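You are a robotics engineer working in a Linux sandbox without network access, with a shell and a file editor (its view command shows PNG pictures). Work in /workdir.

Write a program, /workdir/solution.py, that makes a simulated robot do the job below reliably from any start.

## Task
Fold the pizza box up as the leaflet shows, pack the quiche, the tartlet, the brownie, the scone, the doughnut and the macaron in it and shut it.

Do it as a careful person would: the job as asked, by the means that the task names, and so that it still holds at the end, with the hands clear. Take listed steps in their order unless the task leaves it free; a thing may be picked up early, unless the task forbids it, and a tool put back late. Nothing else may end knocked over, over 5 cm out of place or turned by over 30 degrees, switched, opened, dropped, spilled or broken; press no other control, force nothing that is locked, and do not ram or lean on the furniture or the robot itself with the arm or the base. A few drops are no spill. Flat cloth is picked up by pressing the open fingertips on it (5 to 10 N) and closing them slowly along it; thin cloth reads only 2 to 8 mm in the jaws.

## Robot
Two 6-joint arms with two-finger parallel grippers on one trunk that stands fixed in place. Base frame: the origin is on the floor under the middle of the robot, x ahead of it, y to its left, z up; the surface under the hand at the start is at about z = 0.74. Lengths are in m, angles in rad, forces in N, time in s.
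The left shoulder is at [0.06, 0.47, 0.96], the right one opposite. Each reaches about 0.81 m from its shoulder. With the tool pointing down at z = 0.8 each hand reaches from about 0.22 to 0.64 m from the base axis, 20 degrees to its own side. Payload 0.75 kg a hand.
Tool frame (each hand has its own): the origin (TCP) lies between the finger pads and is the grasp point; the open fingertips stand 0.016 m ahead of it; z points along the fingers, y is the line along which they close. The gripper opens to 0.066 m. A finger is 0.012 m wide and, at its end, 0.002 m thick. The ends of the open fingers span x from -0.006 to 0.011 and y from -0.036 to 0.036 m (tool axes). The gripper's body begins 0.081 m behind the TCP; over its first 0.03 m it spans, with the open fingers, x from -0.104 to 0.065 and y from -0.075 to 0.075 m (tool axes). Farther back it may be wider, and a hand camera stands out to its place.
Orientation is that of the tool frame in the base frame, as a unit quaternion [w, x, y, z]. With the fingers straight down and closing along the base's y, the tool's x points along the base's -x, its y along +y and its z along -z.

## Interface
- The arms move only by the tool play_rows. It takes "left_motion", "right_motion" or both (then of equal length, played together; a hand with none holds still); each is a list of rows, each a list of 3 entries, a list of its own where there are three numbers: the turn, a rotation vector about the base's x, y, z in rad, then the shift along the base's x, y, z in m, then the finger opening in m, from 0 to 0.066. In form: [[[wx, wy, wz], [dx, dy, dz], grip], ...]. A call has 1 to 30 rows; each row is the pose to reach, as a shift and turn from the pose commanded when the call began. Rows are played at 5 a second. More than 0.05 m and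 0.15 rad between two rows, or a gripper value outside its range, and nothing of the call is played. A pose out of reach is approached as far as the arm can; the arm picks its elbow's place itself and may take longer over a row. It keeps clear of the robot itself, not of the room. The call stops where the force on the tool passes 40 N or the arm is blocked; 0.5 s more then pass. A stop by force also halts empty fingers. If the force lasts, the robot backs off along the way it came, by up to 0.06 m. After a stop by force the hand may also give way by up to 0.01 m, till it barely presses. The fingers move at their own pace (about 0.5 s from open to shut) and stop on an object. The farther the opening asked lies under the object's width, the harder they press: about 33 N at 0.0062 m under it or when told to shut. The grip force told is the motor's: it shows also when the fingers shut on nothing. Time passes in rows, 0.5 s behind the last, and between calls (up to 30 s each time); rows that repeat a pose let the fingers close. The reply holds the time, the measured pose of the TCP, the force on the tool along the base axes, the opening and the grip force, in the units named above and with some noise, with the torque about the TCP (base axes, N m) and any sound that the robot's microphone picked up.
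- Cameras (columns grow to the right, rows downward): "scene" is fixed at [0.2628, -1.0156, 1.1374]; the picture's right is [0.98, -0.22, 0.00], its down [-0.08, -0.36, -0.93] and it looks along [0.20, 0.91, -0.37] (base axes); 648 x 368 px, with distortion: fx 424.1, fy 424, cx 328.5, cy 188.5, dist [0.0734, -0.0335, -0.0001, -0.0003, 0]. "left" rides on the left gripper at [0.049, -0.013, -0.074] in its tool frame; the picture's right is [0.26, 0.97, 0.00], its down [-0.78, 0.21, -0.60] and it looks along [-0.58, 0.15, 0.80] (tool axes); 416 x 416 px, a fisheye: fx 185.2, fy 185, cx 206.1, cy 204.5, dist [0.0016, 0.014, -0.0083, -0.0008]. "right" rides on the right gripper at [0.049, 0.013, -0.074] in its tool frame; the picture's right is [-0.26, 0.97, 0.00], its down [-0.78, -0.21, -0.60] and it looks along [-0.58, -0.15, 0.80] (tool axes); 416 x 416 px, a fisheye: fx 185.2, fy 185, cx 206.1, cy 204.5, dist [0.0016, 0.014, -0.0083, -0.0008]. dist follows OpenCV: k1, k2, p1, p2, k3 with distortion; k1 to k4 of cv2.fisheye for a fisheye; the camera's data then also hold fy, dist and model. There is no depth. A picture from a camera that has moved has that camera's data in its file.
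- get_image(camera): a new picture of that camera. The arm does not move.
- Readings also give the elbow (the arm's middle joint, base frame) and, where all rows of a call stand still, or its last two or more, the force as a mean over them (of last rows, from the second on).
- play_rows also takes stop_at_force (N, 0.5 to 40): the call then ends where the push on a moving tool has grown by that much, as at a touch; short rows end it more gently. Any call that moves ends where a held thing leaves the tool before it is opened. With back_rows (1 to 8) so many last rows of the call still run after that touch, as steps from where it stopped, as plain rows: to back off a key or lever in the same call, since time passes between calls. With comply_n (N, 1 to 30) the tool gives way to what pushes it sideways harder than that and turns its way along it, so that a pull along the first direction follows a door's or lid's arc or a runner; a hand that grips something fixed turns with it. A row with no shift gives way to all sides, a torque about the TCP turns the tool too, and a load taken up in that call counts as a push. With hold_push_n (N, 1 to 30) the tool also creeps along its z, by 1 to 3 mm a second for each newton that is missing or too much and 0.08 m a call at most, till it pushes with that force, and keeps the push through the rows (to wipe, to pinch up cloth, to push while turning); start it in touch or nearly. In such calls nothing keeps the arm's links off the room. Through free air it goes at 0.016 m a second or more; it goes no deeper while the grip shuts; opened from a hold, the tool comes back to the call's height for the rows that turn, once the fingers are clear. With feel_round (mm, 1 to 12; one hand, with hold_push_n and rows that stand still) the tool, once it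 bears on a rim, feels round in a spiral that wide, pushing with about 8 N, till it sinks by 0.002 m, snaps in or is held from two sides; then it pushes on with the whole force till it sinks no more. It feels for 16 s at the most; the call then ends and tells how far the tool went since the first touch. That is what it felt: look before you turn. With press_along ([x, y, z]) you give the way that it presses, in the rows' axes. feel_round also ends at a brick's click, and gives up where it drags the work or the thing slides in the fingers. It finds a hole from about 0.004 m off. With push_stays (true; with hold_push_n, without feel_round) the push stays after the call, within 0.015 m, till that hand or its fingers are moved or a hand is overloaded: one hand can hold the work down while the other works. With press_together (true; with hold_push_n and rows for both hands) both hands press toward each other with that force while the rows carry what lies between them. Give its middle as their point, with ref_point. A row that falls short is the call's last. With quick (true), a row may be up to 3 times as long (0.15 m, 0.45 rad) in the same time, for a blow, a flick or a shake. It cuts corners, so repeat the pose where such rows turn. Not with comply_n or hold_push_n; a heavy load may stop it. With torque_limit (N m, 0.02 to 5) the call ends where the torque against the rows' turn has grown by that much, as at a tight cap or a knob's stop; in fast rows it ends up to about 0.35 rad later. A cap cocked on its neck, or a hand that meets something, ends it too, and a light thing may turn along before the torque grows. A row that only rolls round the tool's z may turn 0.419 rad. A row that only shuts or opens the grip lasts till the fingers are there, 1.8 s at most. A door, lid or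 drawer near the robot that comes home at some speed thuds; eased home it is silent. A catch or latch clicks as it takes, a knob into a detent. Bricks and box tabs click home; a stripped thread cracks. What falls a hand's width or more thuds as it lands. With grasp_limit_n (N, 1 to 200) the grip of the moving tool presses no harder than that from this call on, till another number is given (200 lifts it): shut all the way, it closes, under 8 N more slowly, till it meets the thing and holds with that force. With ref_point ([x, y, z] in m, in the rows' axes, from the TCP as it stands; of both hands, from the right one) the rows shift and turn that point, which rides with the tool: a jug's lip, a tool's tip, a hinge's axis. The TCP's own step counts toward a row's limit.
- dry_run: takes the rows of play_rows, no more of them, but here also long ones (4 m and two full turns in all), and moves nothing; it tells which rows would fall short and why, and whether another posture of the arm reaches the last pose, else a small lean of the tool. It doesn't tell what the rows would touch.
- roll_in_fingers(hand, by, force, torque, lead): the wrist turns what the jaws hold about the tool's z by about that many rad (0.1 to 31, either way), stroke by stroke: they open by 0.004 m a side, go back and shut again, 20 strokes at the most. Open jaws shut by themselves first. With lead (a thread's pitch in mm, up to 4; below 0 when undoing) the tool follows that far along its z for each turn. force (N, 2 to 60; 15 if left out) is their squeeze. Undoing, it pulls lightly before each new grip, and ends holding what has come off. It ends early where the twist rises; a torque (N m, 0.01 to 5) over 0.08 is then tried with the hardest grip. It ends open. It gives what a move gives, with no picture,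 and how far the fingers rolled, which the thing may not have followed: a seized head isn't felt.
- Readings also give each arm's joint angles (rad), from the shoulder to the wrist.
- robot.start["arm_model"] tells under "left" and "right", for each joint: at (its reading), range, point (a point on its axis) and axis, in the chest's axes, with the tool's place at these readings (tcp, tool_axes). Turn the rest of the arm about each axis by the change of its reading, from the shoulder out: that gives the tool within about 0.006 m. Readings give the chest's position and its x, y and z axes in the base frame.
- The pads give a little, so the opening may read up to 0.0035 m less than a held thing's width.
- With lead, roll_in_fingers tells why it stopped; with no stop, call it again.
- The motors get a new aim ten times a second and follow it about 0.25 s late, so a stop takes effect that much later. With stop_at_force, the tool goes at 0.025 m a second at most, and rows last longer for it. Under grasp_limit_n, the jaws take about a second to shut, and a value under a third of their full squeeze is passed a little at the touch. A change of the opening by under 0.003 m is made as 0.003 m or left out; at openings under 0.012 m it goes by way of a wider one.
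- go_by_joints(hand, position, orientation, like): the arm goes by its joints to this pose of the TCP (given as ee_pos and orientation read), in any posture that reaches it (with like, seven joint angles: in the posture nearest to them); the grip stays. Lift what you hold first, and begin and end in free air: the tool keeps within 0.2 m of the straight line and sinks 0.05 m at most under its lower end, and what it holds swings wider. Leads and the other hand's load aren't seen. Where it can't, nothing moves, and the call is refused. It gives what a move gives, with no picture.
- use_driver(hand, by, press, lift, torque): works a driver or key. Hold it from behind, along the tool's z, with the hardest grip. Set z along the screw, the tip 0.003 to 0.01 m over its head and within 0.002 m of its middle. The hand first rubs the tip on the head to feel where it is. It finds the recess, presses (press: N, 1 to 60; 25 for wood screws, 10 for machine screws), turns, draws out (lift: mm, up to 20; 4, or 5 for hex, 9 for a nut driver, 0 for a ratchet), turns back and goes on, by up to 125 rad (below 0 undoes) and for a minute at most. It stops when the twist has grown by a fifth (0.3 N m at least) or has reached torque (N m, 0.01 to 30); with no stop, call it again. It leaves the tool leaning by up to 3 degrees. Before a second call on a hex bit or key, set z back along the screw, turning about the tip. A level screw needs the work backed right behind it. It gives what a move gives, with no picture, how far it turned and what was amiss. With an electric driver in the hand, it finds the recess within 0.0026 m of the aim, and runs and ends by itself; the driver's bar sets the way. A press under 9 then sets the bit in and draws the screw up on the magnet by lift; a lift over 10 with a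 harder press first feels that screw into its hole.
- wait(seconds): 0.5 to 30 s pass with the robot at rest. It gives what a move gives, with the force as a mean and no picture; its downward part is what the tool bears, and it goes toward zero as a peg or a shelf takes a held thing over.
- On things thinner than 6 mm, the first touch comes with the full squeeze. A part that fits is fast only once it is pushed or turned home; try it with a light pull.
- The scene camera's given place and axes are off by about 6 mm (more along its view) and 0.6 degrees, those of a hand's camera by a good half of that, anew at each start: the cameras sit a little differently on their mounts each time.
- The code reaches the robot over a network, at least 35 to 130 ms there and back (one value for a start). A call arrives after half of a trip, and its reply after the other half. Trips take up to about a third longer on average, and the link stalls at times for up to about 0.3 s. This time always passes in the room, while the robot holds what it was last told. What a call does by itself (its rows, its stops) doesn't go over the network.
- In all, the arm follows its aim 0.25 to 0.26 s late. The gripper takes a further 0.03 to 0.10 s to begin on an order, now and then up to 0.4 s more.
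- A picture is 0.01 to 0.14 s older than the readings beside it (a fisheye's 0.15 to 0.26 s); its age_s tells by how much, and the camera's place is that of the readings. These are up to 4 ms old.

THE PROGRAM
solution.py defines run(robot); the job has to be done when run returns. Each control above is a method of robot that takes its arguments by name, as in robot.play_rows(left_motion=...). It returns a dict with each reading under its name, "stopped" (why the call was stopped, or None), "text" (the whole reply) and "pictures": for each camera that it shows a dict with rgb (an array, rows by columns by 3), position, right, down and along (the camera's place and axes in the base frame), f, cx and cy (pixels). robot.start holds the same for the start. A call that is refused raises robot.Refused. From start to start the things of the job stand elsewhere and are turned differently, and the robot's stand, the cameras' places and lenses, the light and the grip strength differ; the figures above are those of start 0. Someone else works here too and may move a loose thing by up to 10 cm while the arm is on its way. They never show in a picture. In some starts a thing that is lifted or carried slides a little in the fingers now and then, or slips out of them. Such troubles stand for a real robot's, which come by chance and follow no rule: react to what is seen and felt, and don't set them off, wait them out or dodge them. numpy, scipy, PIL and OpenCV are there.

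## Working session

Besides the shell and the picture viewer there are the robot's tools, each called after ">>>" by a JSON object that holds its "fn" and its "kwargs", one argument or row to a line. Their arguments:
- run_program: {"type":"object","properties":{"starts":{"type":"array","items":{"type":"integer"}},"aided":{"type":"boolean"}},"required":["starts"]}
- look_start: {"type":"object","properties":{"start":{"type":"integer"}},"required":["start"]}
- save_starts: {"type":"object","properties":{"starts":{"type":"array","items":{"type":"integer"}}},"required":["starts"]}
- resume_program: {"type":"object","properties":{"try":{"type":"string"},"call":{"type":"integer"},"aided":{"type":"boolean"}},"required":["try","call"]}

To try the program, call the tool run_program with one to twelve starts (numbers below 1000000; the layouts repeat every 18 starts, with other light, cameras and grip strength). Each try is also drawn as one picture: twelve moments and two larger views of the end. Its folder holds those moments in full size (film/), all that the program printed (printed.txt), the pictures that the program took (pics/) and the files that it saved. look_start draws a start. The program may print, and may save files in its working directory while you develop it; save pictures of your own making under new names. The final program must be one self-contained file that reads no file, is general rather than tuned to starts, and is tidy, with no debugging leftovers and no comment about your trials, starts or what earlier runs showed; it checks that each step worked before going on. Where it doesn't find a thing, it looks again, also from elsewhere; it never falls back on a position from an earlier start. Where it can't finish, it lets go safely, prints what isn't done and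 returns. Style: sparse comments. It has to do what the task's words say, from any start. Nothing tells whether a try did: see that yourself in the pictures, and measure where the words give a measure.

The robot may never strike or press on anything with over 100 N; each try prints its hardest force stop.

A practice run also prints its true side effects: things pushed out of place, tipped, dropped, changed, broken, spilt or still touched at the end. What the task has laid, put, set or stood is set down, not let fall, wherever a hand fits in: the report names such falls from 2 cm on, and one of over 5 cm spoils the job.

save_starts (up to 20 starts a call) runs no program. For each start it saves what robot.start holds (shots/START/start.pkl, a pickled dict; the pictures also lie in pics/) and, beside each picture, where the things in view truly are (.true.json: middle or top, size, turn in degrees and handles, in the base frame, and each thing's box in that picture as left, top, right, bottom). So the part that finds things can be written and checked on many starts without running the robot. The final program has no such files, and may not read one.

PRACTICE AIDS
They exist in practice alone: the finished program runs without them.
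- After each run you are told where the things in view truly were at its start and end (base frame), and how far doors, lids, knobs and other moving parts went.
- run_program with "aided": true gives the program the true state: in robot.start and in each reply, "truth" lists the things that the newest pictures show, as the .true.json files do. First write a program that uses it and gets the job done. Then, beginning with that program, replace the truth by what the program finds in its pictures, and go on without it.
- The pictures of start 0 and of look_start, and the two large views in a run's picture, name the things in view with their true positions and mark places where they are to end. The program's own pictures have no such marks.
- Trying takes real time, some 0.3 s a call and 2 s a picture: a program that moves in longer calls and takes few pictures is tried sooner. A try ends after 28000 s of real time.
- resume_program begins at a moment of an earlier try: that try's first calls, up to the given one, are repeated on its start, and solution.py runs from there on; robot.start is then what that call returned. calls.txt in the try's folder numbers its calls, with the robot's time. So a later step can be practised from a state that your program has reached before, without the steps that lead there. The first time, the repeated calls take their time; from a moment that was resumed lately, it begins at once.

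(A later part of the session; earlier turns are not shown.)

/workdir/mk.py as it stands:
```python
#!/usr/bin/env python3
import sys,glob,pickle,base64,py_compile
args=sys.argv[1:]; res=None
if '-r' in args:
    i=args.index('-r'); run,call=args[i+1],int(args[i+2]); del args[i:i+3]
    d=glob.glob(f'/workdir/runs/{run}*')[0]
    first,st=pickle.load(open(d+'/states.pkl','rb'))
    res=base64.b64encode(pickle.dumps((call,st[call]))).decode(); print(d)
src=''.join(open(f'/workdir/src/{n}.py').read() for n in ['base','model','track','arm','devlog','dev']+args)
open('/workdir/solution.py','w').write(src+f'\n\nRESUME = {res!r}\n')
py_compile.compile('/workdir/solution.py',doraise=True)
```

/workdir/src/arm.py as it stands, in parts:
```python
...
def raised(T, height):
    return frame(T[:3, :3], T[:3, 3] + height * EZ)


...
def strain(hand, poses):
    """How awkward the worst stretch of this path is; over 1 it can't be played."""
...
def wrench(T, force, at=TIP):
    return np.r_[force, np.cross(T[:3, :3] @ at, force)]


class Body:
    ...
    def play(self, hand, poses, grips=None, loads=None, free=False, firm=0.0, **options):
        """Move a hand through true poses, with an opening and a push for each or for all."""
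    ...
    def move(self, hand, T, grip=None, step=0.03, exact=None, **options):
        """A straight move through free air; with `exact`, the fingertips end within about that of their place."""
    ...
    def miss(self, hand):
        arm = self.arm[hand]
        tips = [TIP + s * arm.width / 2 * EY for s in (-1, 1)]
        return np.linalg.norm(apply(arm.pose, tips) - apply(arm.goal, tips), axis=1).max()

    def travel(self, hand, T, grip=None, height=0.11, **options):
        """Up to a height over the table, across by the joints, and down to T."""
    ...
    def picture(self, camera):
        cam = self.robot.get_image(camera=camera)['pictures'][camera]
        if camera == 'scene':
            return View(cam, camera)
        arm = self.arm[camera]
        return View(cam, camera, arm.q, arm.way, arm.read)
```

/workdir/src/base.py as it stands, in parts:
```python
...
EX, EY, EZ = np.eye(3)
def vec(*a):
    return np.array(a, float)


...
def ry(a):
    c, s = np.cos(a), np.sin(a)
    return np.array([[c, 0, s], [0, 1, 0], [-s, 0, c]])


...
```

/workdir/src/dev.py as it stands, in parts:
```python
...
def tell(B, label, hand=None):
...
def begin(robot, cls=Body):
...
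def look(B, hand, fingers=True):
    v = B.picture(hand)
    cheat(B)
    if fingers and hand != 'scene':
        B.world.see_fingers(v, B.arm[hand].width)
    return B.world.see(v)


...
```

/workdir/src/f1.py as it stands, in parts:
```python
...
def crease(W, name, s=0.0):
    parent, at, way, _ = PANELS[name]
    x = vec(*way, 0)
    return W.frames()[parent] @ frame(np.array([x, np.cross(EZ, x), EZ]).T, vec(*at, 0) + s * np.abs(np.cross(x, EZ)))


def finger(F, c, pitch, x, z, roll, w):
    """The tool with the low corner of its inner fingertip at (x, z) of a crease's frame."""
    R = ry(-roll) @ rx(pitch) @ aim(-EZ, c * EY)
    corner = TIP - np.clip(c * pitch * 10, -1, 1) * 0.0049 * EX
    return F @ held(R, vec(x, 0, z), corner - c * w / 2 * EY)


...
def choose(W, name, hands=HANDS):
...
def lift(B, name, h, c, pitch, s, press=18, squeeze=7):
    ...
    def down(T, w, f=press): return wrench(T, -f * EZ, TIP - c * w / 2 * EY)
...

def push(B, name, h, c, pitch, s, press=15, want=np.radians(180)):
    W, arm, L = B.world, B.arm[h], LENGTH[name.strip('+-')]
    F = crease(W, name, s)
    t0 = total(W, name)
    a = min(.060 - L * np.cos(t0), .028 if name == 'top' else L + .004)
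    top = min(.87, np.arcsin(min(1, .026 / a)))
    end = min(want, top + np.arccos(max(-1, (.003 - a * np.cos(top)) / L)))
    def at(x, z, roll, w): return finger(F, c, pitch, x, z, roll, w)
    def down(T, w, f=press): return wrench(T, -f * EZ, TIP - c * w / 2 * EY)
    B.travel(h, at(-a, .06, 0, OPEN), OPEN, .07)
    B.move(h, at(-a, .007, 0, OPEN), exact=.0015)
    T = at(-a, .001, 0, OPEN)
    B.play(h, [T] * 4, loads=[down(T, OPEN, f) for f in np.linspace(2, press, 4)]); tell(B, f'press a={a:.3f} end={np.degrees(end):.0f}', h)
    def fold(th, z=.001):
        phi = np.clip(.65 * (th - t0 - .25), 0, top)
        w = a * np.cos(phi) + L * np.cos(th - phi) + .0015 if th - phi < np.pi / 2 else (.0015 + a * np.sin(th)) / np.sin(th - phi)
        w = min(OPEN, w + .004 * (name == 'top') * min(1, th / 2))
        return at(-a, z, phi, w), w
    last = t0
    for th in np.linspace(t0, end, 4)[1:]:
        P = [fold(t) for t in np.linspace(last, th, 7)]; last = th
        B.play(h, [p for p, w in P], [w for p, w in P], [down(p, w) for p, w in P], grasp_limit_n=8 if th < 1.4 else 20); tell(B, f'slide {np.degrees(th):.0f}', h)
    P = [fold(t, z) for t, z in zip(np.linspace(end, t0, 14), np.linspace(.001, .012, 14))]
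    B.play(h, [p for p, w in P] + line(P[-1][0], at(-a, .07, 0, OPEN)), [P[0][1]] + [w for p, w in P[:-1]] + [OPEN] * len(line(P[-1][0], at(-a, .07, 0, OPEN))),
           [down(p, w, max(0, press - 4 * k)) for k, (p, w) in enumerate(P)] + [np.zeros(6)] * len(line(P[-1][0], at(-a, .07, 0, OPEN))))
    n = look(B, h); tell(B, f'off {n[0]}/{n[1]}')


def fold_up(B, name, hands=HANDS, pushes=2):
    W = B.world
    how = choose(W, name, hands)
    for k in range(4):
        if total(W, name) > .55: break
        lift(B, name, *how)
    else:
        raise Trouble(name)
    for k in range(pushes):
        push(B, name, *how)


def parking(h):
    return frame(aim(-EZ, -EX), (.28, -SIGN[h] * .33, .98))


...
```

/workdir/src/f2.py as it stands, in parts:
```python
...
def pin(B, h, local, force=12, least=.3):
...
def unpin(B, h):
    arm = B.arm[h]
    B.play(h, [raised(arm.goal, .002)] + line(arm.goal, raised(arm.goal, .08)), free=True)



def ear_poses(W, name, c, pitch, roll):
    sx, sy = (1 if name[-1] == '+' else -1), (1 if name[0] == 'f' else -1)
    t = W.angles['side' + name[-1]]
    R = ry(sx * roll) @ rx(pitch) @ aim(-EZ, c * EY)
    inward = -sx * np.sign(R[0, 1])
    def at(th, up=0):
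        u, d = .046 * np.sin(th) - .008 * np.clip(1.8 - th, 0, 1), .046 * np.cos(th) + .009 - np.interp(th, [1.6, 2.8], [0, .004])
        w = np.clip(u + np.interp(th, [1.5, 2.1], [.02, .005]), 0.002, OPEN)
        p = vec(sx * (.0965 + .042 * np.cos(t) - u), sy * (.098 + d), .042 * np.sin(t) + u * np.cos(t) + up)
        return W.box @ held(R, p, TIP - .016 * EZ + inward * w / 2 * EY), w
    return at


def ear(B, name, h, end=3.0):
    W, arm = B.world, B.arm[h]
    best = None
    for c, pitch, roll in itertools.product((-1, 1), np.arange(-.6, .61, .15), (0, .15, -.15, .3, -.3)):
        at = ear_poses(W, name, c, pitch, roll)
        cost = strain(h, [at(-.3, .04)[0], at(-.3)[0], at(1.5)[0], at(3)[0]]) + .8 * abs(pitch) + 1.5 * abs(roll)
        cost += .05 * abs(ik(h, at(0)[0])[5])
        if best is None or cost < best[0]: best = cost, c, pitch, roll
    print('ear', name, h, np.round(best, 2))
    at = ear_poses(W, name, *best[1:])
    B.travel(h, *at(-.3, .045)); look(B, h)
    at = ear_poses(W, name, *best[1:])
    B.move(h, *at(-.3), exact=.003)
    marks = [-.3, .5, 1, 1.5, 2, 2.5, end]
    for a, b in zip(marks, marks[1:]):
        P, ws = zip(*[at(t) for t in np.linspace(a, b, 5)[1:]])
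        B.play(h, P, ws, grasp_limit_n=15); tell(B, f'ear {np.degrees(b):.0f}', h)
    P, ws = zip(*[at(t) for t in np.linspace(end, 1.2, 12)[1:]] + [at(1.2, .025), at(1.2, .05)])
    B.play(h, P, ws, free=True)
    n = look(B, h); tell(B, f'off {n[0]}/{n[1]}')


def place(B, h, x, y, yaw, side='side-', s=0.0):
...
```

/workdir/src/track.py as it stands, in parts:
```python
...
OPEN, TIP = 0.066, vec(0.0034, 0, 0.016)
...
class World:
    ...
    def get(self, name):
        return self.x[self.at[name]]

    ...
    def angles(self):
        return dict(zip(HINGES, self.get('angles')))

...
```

View /workdir/v/a.png

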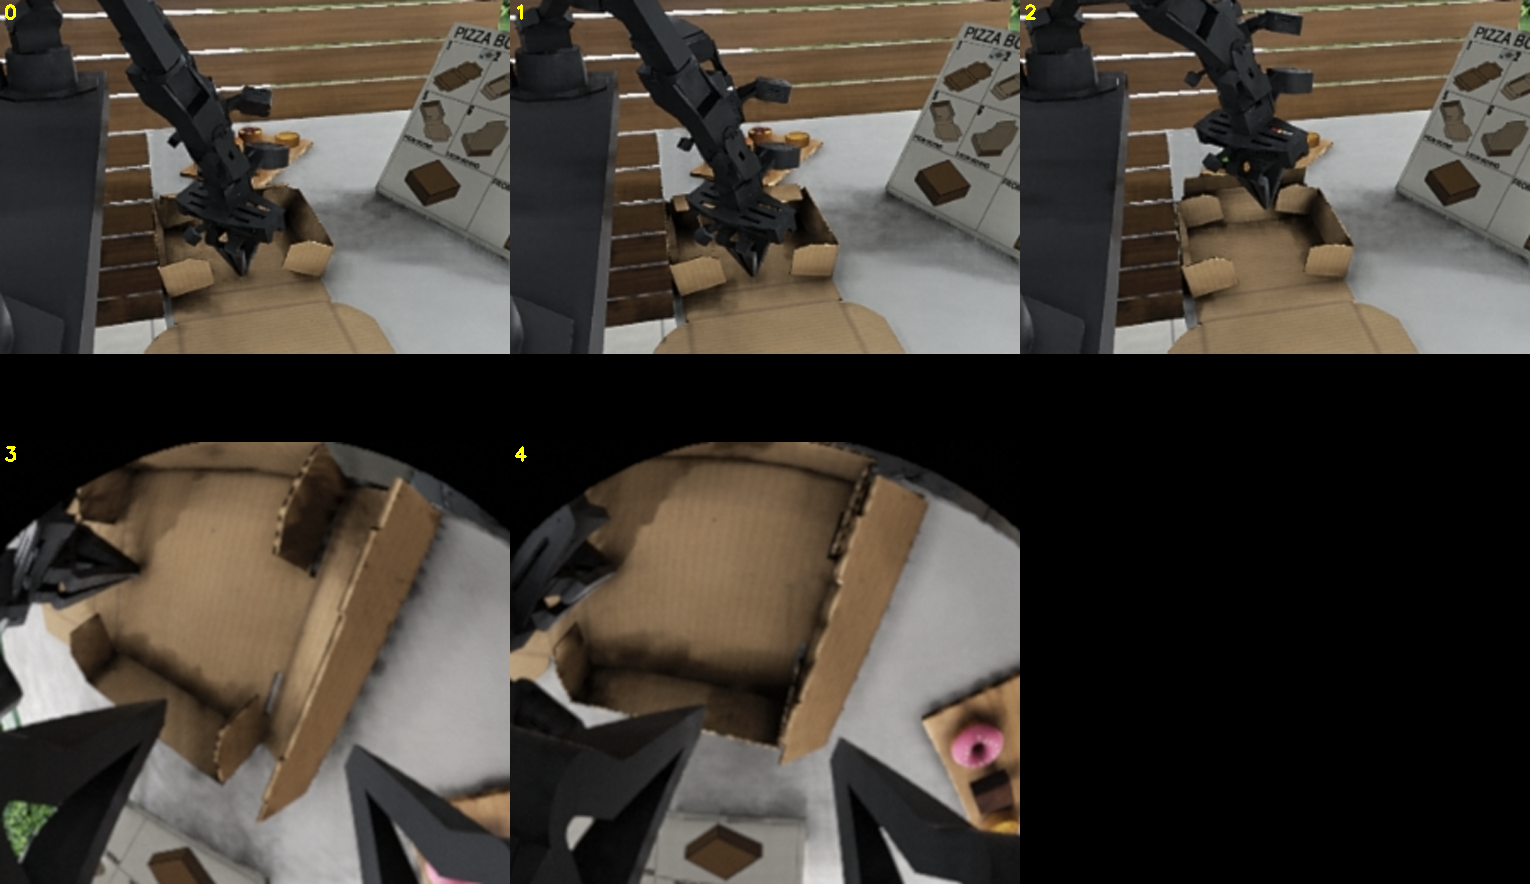

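```bash
cd /workdir && python3 - <<'E'
s=open('src/f1.py').read()
s=s.replace("def push(B, name, h, c, pitch, s, press=15, want=np.radians(180)):","def push(B, name, h, c, pitch, s, press=15, want=np.radians(180), hard=0):")
s=s.replace("    P = [fold(t, z) for t, z in zip(np.linspace(end, t0, 14)","""    if hard:
        for f in np.linspace(hard / 3, hard, 3):
            T, w = fold(np.radians(140 + .8 * f))
            normal = F[:3, :3] @ vec(-.4, 0, -.92)
            B.play(h, [T] * 3, w - .003, down(T, w, 6) + wrench(T, f * normal, TIP + c * w / 2 * EY), grasp_limit_n=200); tell(B, f'hard {f:.0f}', h)
        end = np.radians(140)
    P = [fold(t, z) for t, z in zip(np.linspace(end, t0, 14)""")
open('src/f1.py','w').write(s)
E
cat > src/e12.py <<'E'


def job(robot):
    B = begin(robot); W = B.world
    push(B, 'side-', 'right', 1, 0, 0, want=np.radians(138), hard=20)
    push(B, 'side-', 'right', 1, 0, 0, want=np.radians(138), hard=30)
E
./mk.py f1 f2 f3 e12 -r 013 39
```

```text
/workdir/runs/013_start15
```

>>> {"fn": "resume_program", "kwargs": {
  "try": "013_start15",
  "call": 39,
  "aided": true
}}

```text
start 15: the program ran to its end; ended at 97 s after 25 calls; force stops 1, the hardest at 41 N; side effects: tartbox right side is still touched; picture: runs/020_start15/film.png
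truly, at the start (base frame, m): pizza box middle [0.385, -0.156, 0.741], turned -178.0 degrees; quiche middle [0.52, 0.246, 0.759], turned 143.0 degrees; pizza box inside top [0.385, -0.158, 0.743], turned -178.0 degrees; tartlet middle [0.454, 0.294, 0.759], turned 143.0 degrees; brownie middle [0.471, 0.18, 0.76], turned 143.0 degrees; scone middle [0.405, 0.229, 0.763], turned 143.0 degrees; doughnut middle [0.422, 0.114, 0.761], turned 143.0 degrees; macaron middle [0.356, 0.163, 0.761], turned 143.0 degrees; pastry board middle [0.438, 0.204, 0.745], turned 143.0 degrees; pizza box right front ear middle [0.26, -0.033, 0.741], turned to -0.0 degrees (shut 90.0, open 0.0); pizza box right side middle [0.263, -0.16, 0.741], turned to 0.0 degrees (shut 90.0, open 0.0); pizza box front wall middle [0.381, -0.03, 0.741], turned to -0.0 degrees (shut 90.0, open 0.0); pizza box inner wall middle [0.379, 0.027, 0.741], turned to 0.0 degrees (shut 90.0, open 0.0); pizza box wall top middle [0.38, -0.001, 0.741], turned to -0.0 degrees (shut 90.0, open 0.0); pizza box right back ear middle [0.267, -0.286, 0.741], turned to 0.0 degrees (shut 90.0, open 0.0); pizza box left front ear middle [0.503, -0.026, 0.741], turned to -0.0 degrees (shut 90.0, open 0.0)
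truly, at the end (base frame, m): pizza box middle [0.43, -0.155, 0.741], turned 179.0 degrees; quiche middle [0.52, 0.246, 0.759], turned 143.0 degrees; pizza box inside top [0.43, -0.157, 0.743], turned 179.0 degrees; tartlet middle [0.454, 0.294, 0.759], turned 143.0 degrees; brownie middle [0.471, 0.18, 0.76], turned 143.0 degrees; scone middle [0.405, 0.229, 0.763], turned 143.0 degrees; doughnut middle [0.422, 0.114, 0.761], turned 143.0 degrees; macaron middle [0.356, 0.163, 0.761], turned 143.0 degrees; pizza box right side middle [0.349, -0.154, 0.761], turned to 128.2 degrees (shut 90.0, open 0.0); pizza box right front ear middle [0.347, -0.027, 0.764], turned to -8.6 degrees (shut 90.0, open 0.0); pizza box right back ear middle [0.344, -0.28, 0.764], turned to -8.5 degrees (shut 90.0, open 0.0); pizza box front wall middle [0.432, -0.029, 0.742], turned to 0.5 degrees (shut 90.0, open 0.0); pizza box back wall middle [0.428, -0.282, 0.742], turned to 0.0 degrees (shut 90.0, open 0.0); pizza box wall top middle [0.432, 0.0, 0.742], turned to -0.1 degrees (shut 90.0, open 0.0); pizza box left side middle [0.552, -0.157, 0.742], turned to 0.3 degrees (shut 90.0, open 0.0); pizza box inner wall middle [0.432, 0.028, 0.742], turned to -0.1 degrees (shut 90.0, open 0.0)
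truly, parts that move: pizza box right front ear turns from 90 (shut) to 0 (open) degrees: -0 at the start, -27.4 to -0 on the way, -8.6 at the end; pizza box right side turns from 90 (shut) to 0 (open) degrees: 0 at the start, 0 to 147.1 on the way, 128.2 at the end; pizza box front wall turns from 90 (shut) to 0 (open) degrees: -0 at the start, -0 to 0.5 on the way, 0.5 at the end; pizza box inner wall turns from 90 (shut) to 0 (open) degrees: 0 at the start, -0.1 to 0 on the way, -0.1 at the end; pizza box wall top turns from 90 (shut) to 0 (open) degrees: -0 at the start, -0.1 to -0 on the way, -0.1 at the end; pizza box right back ear turns from 90 (shut) to 0 (open) degrees: 0 at the start, -27.4 to 0.1 on the way, -8.5 at the end; pizza box left front ear turns from 90 (shut) to 0 (open) degrees: -0 at the start, -0 to -0 on the way, -0 at the end; pizza box right lid wing turns from 90 (shut) to 0 (open) degrees: 0 at the start, 0 to 0 on the way, 0 at the end
43 press a=0.047 end=138: s-=78 box(411,-155,741,1,t0) r off(-0.2,0.1,2.4) w65.5 g0 F(-2,-2,23)
44 slide 96: s-=85 r off(-4.5,0.9,1.1) w49.0 g0 F(-5,-3,20)
45 slide 117: s-=102 r off(-4.5,0.9,1.4) w45.0 g0 F(-6,-3,19)
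46 slide 138: s-=126 r off(-4.1,1.2,1.7) w35.2 g0 F(-4,-3,18)
47 hard 7: s-=136 fe-=-2 be-=-2 r off(-5.2,1.2,1.1) w28.5 g3 F(-7,-3,15)
48 hard 13: s-=139 fe-=-9 be-=-9 r off(-5.0,1.8,1.2) w26.6 g4 F(-10,-3,20)
49 hard 20: s-=143 fe-=-18 be-=-18 r off(-5.5,1.8,1.4) w24.3 g8 F(-11,-3,25)
51 off 105/111: s-=81 fe-=-2 be-=-2 box(418,-155,741,0,t0)
56 press a=0.050 end=138: r off(0.6,0.6,3.3) w65.6 g0 F(-2,-3,22)
57 slide 98: s-=86 r off(-3.3,2.3,1.8) w50.0 g0 F(-4,-1,20)
58 slide 118: s-=104 r off(-3.5,2.6,1.9) w46.1 g0 F(-4,-2,18)
59 slide 138: s-=128 r off(-3.5,2.6,1.8) w36.3 g0 F(-2,-1,18)
60 hard 10: s-=138 fe-=-8 be-=-8 r off(-4.8,2.8,1.6) w29.9 g4 F(-8,-2,18)
61 hard 20: s-=143 fe-=-18 be-=-18 box(420,-154,741,0,t0) r off(-5.0,3.2,2.0) w26.6 g6 F(-12,-3,26)
62 hard 30: s-=147 fe-=-27 be-=-27 box(425,-155,741,0,t0) r off(-2.6,2.9,2.8) w22.8 g11 F(-11,-1,31)
stopped: stopped in row 1 (right hand): the force on the tool passed its limit at 41 N (the readings are from after the stop); the commanded pose is now the measured one
64 off 57/72: s-=128 fe-=-9 be-=-8 box(430,-155,741,-1,t0)
```

```bash
cd /workdir && cat > src/f3.py <<'E'


def roll_state(front, psi, r, low):
    """Fingertips and their forces, ahead of and above the front crease."""
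    def along(a): return vec(np.cos(a), np.sin(a))
    def out(a): return vec(np.sin(a), -np.cos(a))
    def moment(f, p): return p[0] * f[1] - p[1] * f[0]
    outer = low * along(front) + .0015 * out(front)
    top = np.interp(psi, [1.3, 1.7, 3.14], [.3, .6, 1.5])
    inner = .05 * along(front) + .007 * along(front + top) + r * along(front + psi) + .0015 * out(front + psi)
    fu = -out(front + psi) * SPRING * np.interp(psi, [1.3, 1.7, 3.14], [0, .37, .72]) / r
    fl = -out(front) * max(0, SPRING * (.26 + .4 * (front - .26)) - moment(fu, inner)) / low
    return outer, inner, fl, fu


SPRING = .3


def roll_over(B, h):
    W, arm = B.world, B.arm[h]
    def jaws(outer, tilt, fl=(0, 0)): return vec(*outer), outer + OPEN * vec(-np.cos(tilt), np.sin(tilt)), vec(*fl), vec(0, 0)
    def at(state, c, pitch, s):
        outer, inner, fl, fu = state
        d, F = inner - outer, crease(W, 'front', s)
        w = np.linalg.norm(d)
        T = finger(F, c, pitch, *inner, -np.arctan2(d[1], -d[0]), w)
        load = sum(wrench(T, F[:3, :3] @ vec(f[0], 0, f[1]), TIP + side * c * w / 2 * EY) for f, side in ((fl, 1), (fu, -1)))
        return T, w, load
    def up(front, low):
        o, _, fl, _ = roll_state(front, 1.3, .04, low)
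        return jaws(o, .75, fl)
    FRONT = 1.43
    rise = [jaws((.068, .085), .55), jaws((.062, .010), .6), jaws((.04, .012), .75)] + [up(f, l) for f, l in zip(np.linspace(.6, FRONT, 5), np.linspace(.032, .036, 5))]
    over = [roll_state(np.interp(p, [2.2, 3], [FRONT, 1.55]), p, np.interp(p, [1.2, 2.1], [.041, .034]), np.interp(p, [1.5, 2.1, 2.6], [.034, .024, .017]))
            for p in np.r_[1.15:2:.12, 2.15:3.15:.16, 3.14]]
    best = min((strain(h, [at(k, c, p, s)[0] for k in rise[::2] + over[::5]]) + abs(p) + 5 * abs(s), c, p, s)
               for c in (-1, 1) for p in np.arange(-.6, .61, .1) for s in (0, -.015, .015))
    print('roll', np.round(best, 2))
    how = best[1:]
    B.travel(h, *at(rise[0], *how)[:2]); look(B, h); B.picture('right')
    B.move(h, *at(rise[1], *how)[:2], exact=.002); tell(B, 'behind', h)
    states = rise[1:] + rise[-1:] + over
    for k, (a, b) in enumerate(zip(states, states[1:])):
        P, ws, loads = zip(*[at([x + t * (y - x) for x, y in zip(a, b)], *how) for t in np.linspace(0, 1, 4)[1:]])
        B.play(h, P, ws, loads, firm=.7, grasp_limit_n=200); tell(B, f'step {k} w{ws[-1] * 1e3:.0f}', h)
        if B.miss(h) > .018: return
    B.play(h, [arm.goal] * 3, 0.0, loads[-1], firm=.01); tell(B, 'squeeze', h)
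    B.play(h, [arm.goal] * 3, arm.width + .02); tell(B, 'open', h)
    B.move(h, raised(arm.goal, .08))
    n = look(B, h); tell(B, f'off {n[0]}/{n[1]}')
E
cat > src/e12.py <<'E'


def job(robot):
    B = begin(robot); W = B.world
    roll_over(B, 'left')
    unpin(B, 'right')
    B.picture('scene')
E
./mk.py f1 f2 f3 e12 -r 018 254
```

```text
/workdir/runs/018_start15
```

>>> {"fn": "resume_program", "kwargs": {
  "try": "018_start15",
  "call": 254,
  "aided": true
}}

```text
start 15: the program ran to its end; ended at 380 s after 24 calls; force stops 0; side effects: tartbox front is still touched; tartbox inner is still touched; picture: runs/021_start15/film.png
truly, at the start (base frame, m): pizza box middle [0.385, -0.156, 0.741], turned -178.0 degrees; quiche middle [0.52, 0.246, 0.759], turned 143.0 degrees; pizza box inside top [0.385, -0.158, 0.743], turned -178.0 degrees; tartlet middle [0.454, 0.294, 0.759], turned 143.0 degrees; brownie middle [0.471, 0.18, 0.76], turned 143.0 degrees; scone middle [0.405, 0.229, 0.763], turned 143.0 degrees; doughnut middle [0.422, 0.114, 0.761], turned 143.0 degrees; macaron middle [0.356, 0.163, 0.761], turned 143.0 degrees; pastry board middle [0.438, 0.204, 0.745], turned 143.0 degrees; pizza box right front ear middle [0.26, -0.033, 0.741], turned to -0.0 degrees (shut 90.0, open 0.0); pizza box right side middle [0.263, -0.16, 0.741], turned to 0.0 degrees (shut 90.0, open 0.0); pizza box front wall middle [0.381, -0.03, 0.741], turned to -0.0 degrees (shut 90.0, open 0.0); pizza box inner wall middle [0.379, 0.027, 0.741], turned to 0.0 degrees (shut 90.0, open 0.0); pizza box wall top middle [0.38, -0.001, 0.741], turned to -0.0 degrees (shut 90.0, open 0.0); pizza box right back ear middle [0.267, -0.286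, 0.741], turned to 0.0 degrees (shut 90.0, open 0.0); pizza box left front ear middle [0.503, -0.026, 0.741], turned to -0.0 degrees (shut 90.0, open 0.0)
truly, at the end (base frame, m): pizza box middle [0.356, -0.158, 0.741], turned -180.0 degrees; quiche middle [0.52, 0.246, 0.759], turned 143.0 degrees; pizza box inside top [0.356, -0.16, 0.743], turned -180.0 degrees; tartlet middle [0.454, 0.294, 0.759], turned 143.0 degrees; brownie middle [0.471, 0.18, 0.76], turned 143.0 degrees; scone middle [0.405, 0.229, 0.763], turned 143.0 degrees; doughnut middle [0.422, 0.114, 0.761], turned 143.0 degrees; macaron middle [0.356, 0.163, 0.761], turned 143.0 degrees; pizza box inner wall middle [0.355, -0.084, 0.797], turned to 78.9 degrees (shut 90.0, open 0.0); pizza box front wall middle [0.355, -0.057, 0.767], turned to 91.7 degrees (shut 90.0, open 0.0); pizza box right front ear middle [0.282, -0.064, 0.772], turned to 97.0 degrees (shut 90.0, open 0.0); pizza box left front ear middle [0.431, -0.072, 0.771], turned to 115.4 degrees (shut 90.0, open 0.0); pizza box left back ear middle [0.43, -0.256, 0.772], turned to 89.1 degrees (shut 90.0, open 0.0); pizza box right back ear middle [0.282, -0.256, 0.772], turned to 90.1 degrees (shut 90.0, open 0.0); pizza box back wall middle [0.356, -0.285, 0.742], turned to 0.1 degrees (shut 90.0, open 0.0); pizza box right side middle [0.254, -0.159, 0.766], turned to 78.6 degrees (shut 90.0, open 0.0)
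truly, parts that move: pizza box right front ear turns from 90 (shut) to 0 (open) degrees: -0 at the start, -0 to 97.2 on the way, 97 at the end; pizza box right side turns from 90 (shut) to 0 (open) degrees: 0 at the start, 0 to 78.6 on the way, 78.6 at the end; pizza box front wall turns from 90 (shut) to 0 (open) degrees: -0 at the start, -0 to 91.8 on the way, 91.7 at the end; pizza box inner wall turns from 90 (shut) to 0 (open) degrees: 0 at the start, 0 to 78.9 on the way, 78.9 at the end; pizza box wall top turns from 90 (shut) to 0 (open) degrees: -0 at the start, -0 to 16.9 on the way, 12.3 at the end; pizza box right back ear turns from 90 (shut) to 0 (open) degrees: 0 at the start, 0 to 90.1 on the way, 90.1 at the end; pizza box left front ear turns from 90 (shut) to 0 (open) degrees: -0 at the start, -0 to 115.4 on the way, 115.4 at the end; pizza box back wall turns from 90 (shut) to 0 (open) degrees: 0.1 at the start, 0.1 to 1.1 on the way, 0.1 at the end
roll [ 1.42  1.   -0.1  -0.02]
259 behind: s-=78 fe+=91 fe-=92 be+=89 be-=90 front=24 top=17 inner=60 box(356,-158,741,0,t0) l off(0.8,-0.0,-0.8) w66.0 g0 F(0,-2,1)
260 step 0 w66: l off(-1.0,-0.4,1.2) w66.0 g0 F(0,0,1)
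261 step 1 w66: front=41 l off(2.3,0.8,3.2) w66.0 g0 F(-2,5,1)
262 step 2 w66: front=47 l off(1.9,0.8,-1.7) w66.0 g0 F(-0,2,-4)
263 step 3 w66: front=53 l off(2.1,2.0,-2.7) w66.0 g0 F(1,3,-5)
264 step 4 w66: front=65 box(356,-158,743,0,t1) l off(2.6,1.5,0.4) w66.0 g0 F(-0,6,-2)
265 step 5 w66: front=78 l off(2.4,0.4,1.0) w66.0 g0 F(0,7,-1)
266 step 6 w66: fe+=93 front=80 l off(0.3,-0.6,1.1) w66.0 g0 F(0,7,-1)
267 step 7 w57: fe+=106 front=91 top=15 inner=55 box(355,-158,741,0,t0) l off(-9.9,-7.3,3.4) w58.4 g2 F(1,2,0)
268 step 8 w55: fe+=99 front=87 l off(-5.3,-2.9,1.4) w55.7 g1 F(-1,3,-3)
269 step 9 w53: l off(-1.7,-2.9,2.1) w53.0 g0 F(-1,4,3)
270 step 10 w50: fe+=101 inner=58 l off(0.2,-3.0,4.4) w50.4 g1 F(-3,4,5)
271 step 11 w49: fe+=104 front=88 inner=60 l off(-0.1,-4.6,7.4) w48.8 g2 F(-2,1,8)
272 step 12 w47: fe+=107 front=90 inner=62 l off(-0.2,-6.7,9.1) w48.7 g6 F(-2,0,12)
273 step 13 w45: fe+=109 inner=66 l off(-0.5,-7.5,10.7) w48.1 g8 F(-1,-1,15)
274 step 14 w42: inner=69 l off(-0.5,-7.8,12.7) w46.9 g10 F(-2,-1,18)
275 step 15 w39: fe+=114 fe-=97 front=92 top=13 inner=74 l off(-0.4,-8.5,15.1) w43.3 g12 F(-3,-2,22)
276 step 16 w35: inner=76 l off(-0.8,-9.4,18.9) w41.8 g20 F(-6,4,27)
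```

```bash
cd /workdir && python3 - <<'E'
from dv import *
for run in (19,21):
    L=load(run); out=[]
    for i,(n,kw,r,_) in enumerate(L):
        t={x['name']:x for x in r.get('truth',[])}
        if 'pizza box left side' in t: out.append((254+i,t['pizza box left side']['now']))
    print(run,out)
E
python3 - <<'E'
s=open('/workdir/src/f1.py').read()
s=s.replace("for f in np.linspace(hard / 3, hard, 3):","for f in np.linspace(hard / 2, hard, 2):")
s=s.replace("""        end = np.radians(140)
""","""        T, w = fold(np.radians(135))
        B.play(h, [T] * 2, w, down(T, w, 8))
        end = np.radians(135)
""")
s=s.replace("""    for k in range(pushes):
        push(B, name, *how)
""","""    for k in range(pushes):
        if k == pushes - 1 and name[0] == 's': push(B, name, *how, want=np.radians(138), hard=20)
        else: push(B, name, *how)
""")
open('/workdir/src/f1.py','w').write(s)
s=open('/workdir/src/f2.py').read()
s=s.replace("""    t = W.angles['side' + name[-1]]
    R = ry(sx * roll)""","""    rest = W.angles['side' + name[-1]]
    R = ry(sx * roll)""")
s=s.replace("""    def at(th, up=0):
""","""    def at(th, up=0, back=False):
        t = 1.58 if back else np.interp(th, [1.3, 2.0], [rest, 1.55])
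""")
s=s.replace("w = np.clip(u + np.interp(th, [1.5, 2.1], [.02, .005]), 0.002, OPEN)","w = np.clip(u + (.002 if back else np.interp(th, [1.4, 2.0], [.02, .002])), 0.002, OPEN)")
s=s.replace("""    P, ws = zip(*[at(t) for t in np.linspace(end, 1.2, 12)[1:]] + [at(1.2, .025), at(1.2, .05)])
    B.play(h, P, ws, free=True)
""","""    P, ws = zip(*[at(t, 0, True) for t in np.linspace(end, 1.2, 14)[1:]] + [at(1.2, 0, True), at(1.2, .02, True), at(1.2, .05)])
    B.play(h, P, (arm.grip,) + ws[:-1], free=True)
""")
open('/workdir/src/f2.py','w').write(s)
E
cat > src/e13.py <<'E'


def job(robot):
    B = begin(robot); W = B.world
    push(B, 'side-', 'right', 1, 0, 0, want=np.radians(138), hard=20)
    place(B, 'right', .375, -.19, 0)
    fold_up(B, 'side+', ['right'])
    place(B, 'right', .375, -.16, 0)
    pin(B, 'left', (-.07, .19))
    for name in ('back ear-', 'back ear+', 'front ear+'):
        ear(B, name, 'right')
    unpin(B, 'left')
    pin(B, 'right', (0, -.16))
    ear(B, 'front ear-', 'left')
    unpin(B, 'right')
    B.travel('left', parking('left'))
    fold_up(B, 'top', ['right'], 1)
    lift(B, 'front', *choose(W, 'front', ['right']))
    place(B, 'right', .36, -.13, 0)
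    pin(B, 'right', (0, -.07))
    roll_over(B, 'left')
    unpin(B, 'right')
    B.picture('scene')
E
./mk.py f1 f2 f3 e13 -r 013 39
```

```text
19 [(254, 67.1), (255, 67.1), (280, 75.0), (281, 75.0), (282, 75.0), (283, 75.0)]
21 [(254, 67.1), (257, 67.1), (258, 67.1), (278, 78.3)]
/workdir/runs/013_start15
```

>>> {"fn": "resume_program", "kwargs": {
  "try": "013_start15",
  "call": 39,
  "aided": true
}}

```text
start 15: the program crashed; ended at 182 s after 85 calls; force stops 0; side effects: none; picture: runs/022_start15/film.png
truly, at the start (base frame, m): pizza box middle [0.385, -0.156, 0.741], turned -178.0 degrees; quiche middle [0.52, 0.246, 0.759], turned 143.0 degrees; pizza box inside top [0.385, -0.158, 0.743], turned -178.0 degrees; tartlet middle [0.454, 0.294, 0.759], turned 143.0 degrees; brownie middle [0.471, 0.18, 0.76], turned 143.0 degrees; scone middle [0.405, 0.229, 0.763], turned 143.0 degrees; doughnut middle [0.422, 0.114, 0.761], turned 143.0 degrees; macaron middle [0.356, 0.163, 0.761], turned 143.0 degrees; pastry board middle [0.438, 0.204, 0.745], turned 143.0 degrees; pizza box right front ear middle [0.26, -0.033, 0.741], turned to -0.0 degrees (shut 90.0, open 0.0); pizza box right side middle [0.263, -0.16, 0.741], turned to 0.0 degrees (shut 90.0, open 0.0); pizza box front wall middle [0.381, -0.03, 0.741], turned to -0.0 degrees (shut 90.0, open 0.0); pizza box inner wall middle [0.379, 0.027, 0.741], turned to 0.0 degrees (shut 90.0, open 0.0); pizza box wall top middle [0.38, -0.001, 0.741], turned to -0.0 degrees (shut 90.0, open 0.0); pizza box right back ear middle [0.267, -0.286, 0.741], turned to 0.0 degrees (shut 90.0, open 0.0); pizza box left front ear middle [0.503, -0.026, 0.741], turned to -0.0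 degrees (shut 90.0, open 0.0)
truly, at the end (base frame, m): pizza box middle [0.299, -0.194, 0.741], turned -176.0 degrees; quiche middle [0.52, 0.246, 0.759], turned 143.0 degrees; pizza box inside top [0.299, -0.196, 0.743], turned -176.0 degrees; tartlet middle [0.454, 0.294, 0.759], turned 143.0 degrees; brownie middle [0.471, 0.18, 0.76], turned 143.0 degrees; scone middle [0.405, 0.229, 0.763], turned 143.0 degrees; doughnut middle [0.422, 0.114, 0.761], turned 143.0 degrees; macaron middle [0.356, 0.163, 0.761], turned 143.0 degrees; pizza box right front ear middle [0.189, -0.074, 0.766], turned to -3.3 degrees (shut 90.0, open 0.0); pizza box inner wall middle [0.287, -0.011, 0.742], turned to 0.0 degrees (shut 90.0, open 0.0); pizza box wall top middle [0.289, -0.039, 0.742], turned to -0.0 degrees (shut 90.0, open 0.0); pizza box front wall middle [0.291, -0.068, 0.742], turned to 0.2 degrees (shut 90.0, open 0.0); pizza box right side middle [0.199, -0.201, 0.766], turned to 80.6 degrees (shut 90.0, open 0.0); pizza box left side middle [0.4, -0.187, 0.766], turned to 80.1 degrees (shut 90.0, open 0.0); pizza box left front ear middle [0.393, -0.06, 0.766], turned to -3.5 degrees (shut 90.0, open 0.0); pizza box back wall middle [0.308, -0.321, 0.741], turned to 0.0 degrees (shut 90.0, open 0.0)
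truly, parts that move: pizza box right front ear turns from 90 (shut) to 0 (open) degrees: -0 at the start, -19.4 to -0 on the way, -3.3 at the end; pizza box right side turns from 90 (shut) to 0 (open) degrees: 0 at the start, 0 to 143.5 on the way, 80.6 at the end; pizza box front wall turns from 90 (shut) to 0 (open) degrees: -0 at the start, -0.1 to 0.4 on the way, 0.2 at the end; pizza box inner wall turns from 90 (shut) to 0 (open) degrees: 0 at the start, 0 to 0 on the way, 0 at the end; pizza box wall top turns from 90 (shut) to 0 (open) degrees: -0 at the start, -0.1 to -0 on the way, -0 at the end; pizza box right back ear turns from 90 (shut) to 0 (open) degrees: 0 at the start, -19.4 to 0 on the way, -3.2 at the end; pizza box left front ear turns from 90 (shut) to 0 (open) degrees: -0 at the start, -19 to 0.3 on the way, -3.5 at the end; pizza box back wall turns from 90 (shut) to 0 (open) degrees: 0 at the start, 0 to 2.1 on the way, 0 at the end
ress a=0.044 end=138: r off(0.6,-0.7,2.5) w65.8 g0 F(1,-1,19)
102 slide 94: s+=91 r off(0.2,-1.2,0.1) w47.7 g2 F(2,1,9)
103 slide 116: s+=112 r off(0.3,-2.0,0.6) w42.8 g3 F(2,1,10)
104 slide 138: s+=133 r off(1.8,-0.6,2.1) w32.0 g0 F(1,1,17)
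105 hard 10: s+=139 fe+=-8 be+=-8 r off(3.7,-1.0,2.2) w26.1 g5 F(6,3,15)
106 hard 20: s+=144 fe+=-19 be+=-19 box(320,-191,741,2,t0) r off(3.2,-1.9,2.6) w22.9 g7 F(10,3,22)
109 off 85/87: s+=80 fe+=-4 be+=-4 box(299,-194,741,4,t0)
stopped: None row 1 (row 1: the arm would meet the robot's body; short by 0.023 m and 0.035 rad)
stopped: None row 1 (row 1: the arm would meet the robot's body; short by 0.015 m and 0.0 rad)
115 gripped: r off(-0.1,-0.5,-0.4) w0.0 g12 F(-0,-0,-1)
116 moved: r off(-1.5,1.4,-1.1) w0.0 g12 F(-1,-0,0)
118 off 87/98:
stopped: None row 1 (row 1: the arm would meet the robot's body; short by 0.009 m and 0.0 rad)
stopped: None row 3 (row 3: the arm would meet the robot's body; short by 0.013 m and 0.0 rad)
stopped: None row 1 (row 1: the arm would meet the robot's body; short by 0.027 m and 0.017 rad)
123 pin tilt 0.15: l off(0.0,0.0,0.0) w0.0 g16 F(0,-1,1)
ear back ear- right [ 3.38 -1.    0.    0.  ]
Traceback (most recent call last):
  File "solution.py", line 862, in run
    job(robot)
    ~~~^^^^^^^
  File "solution.py", line 1119, in job
    ear(B, name, 'right')
    ~~~^^^^^^^^^^^^^^^^^^
  File "solution.py", line 1033, in ear
    B.travel(h, *at(-.3, .045)); look(B, h)
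    ~~~~~~~~^^^^^^^^^^^^^^^^^^^
  File "solution.py", line 712, in travel
    self.jump(hand, B)
    ~~~~~~~~~^^^^^^^^^
  File "solution.py", line 722, in jump
    self.take(self.robot.go_by_joints(hand=hand, position=C[:3, 3].tolist(), orientation=[w, x, y, z],
              ~~~~~~~~~~~~~~~~~~~~~~~^^^^^^^^^^^^^^^^^^^^^^^^^^^^^^^^^^^^^^^^^^^^^^^^^^^^^^^^^^^^^^^^^
  File "solution.py", line 750, in call
    r = getattr(self.r, name)(**kw)
Refused: it found no way there; nothing moved
```

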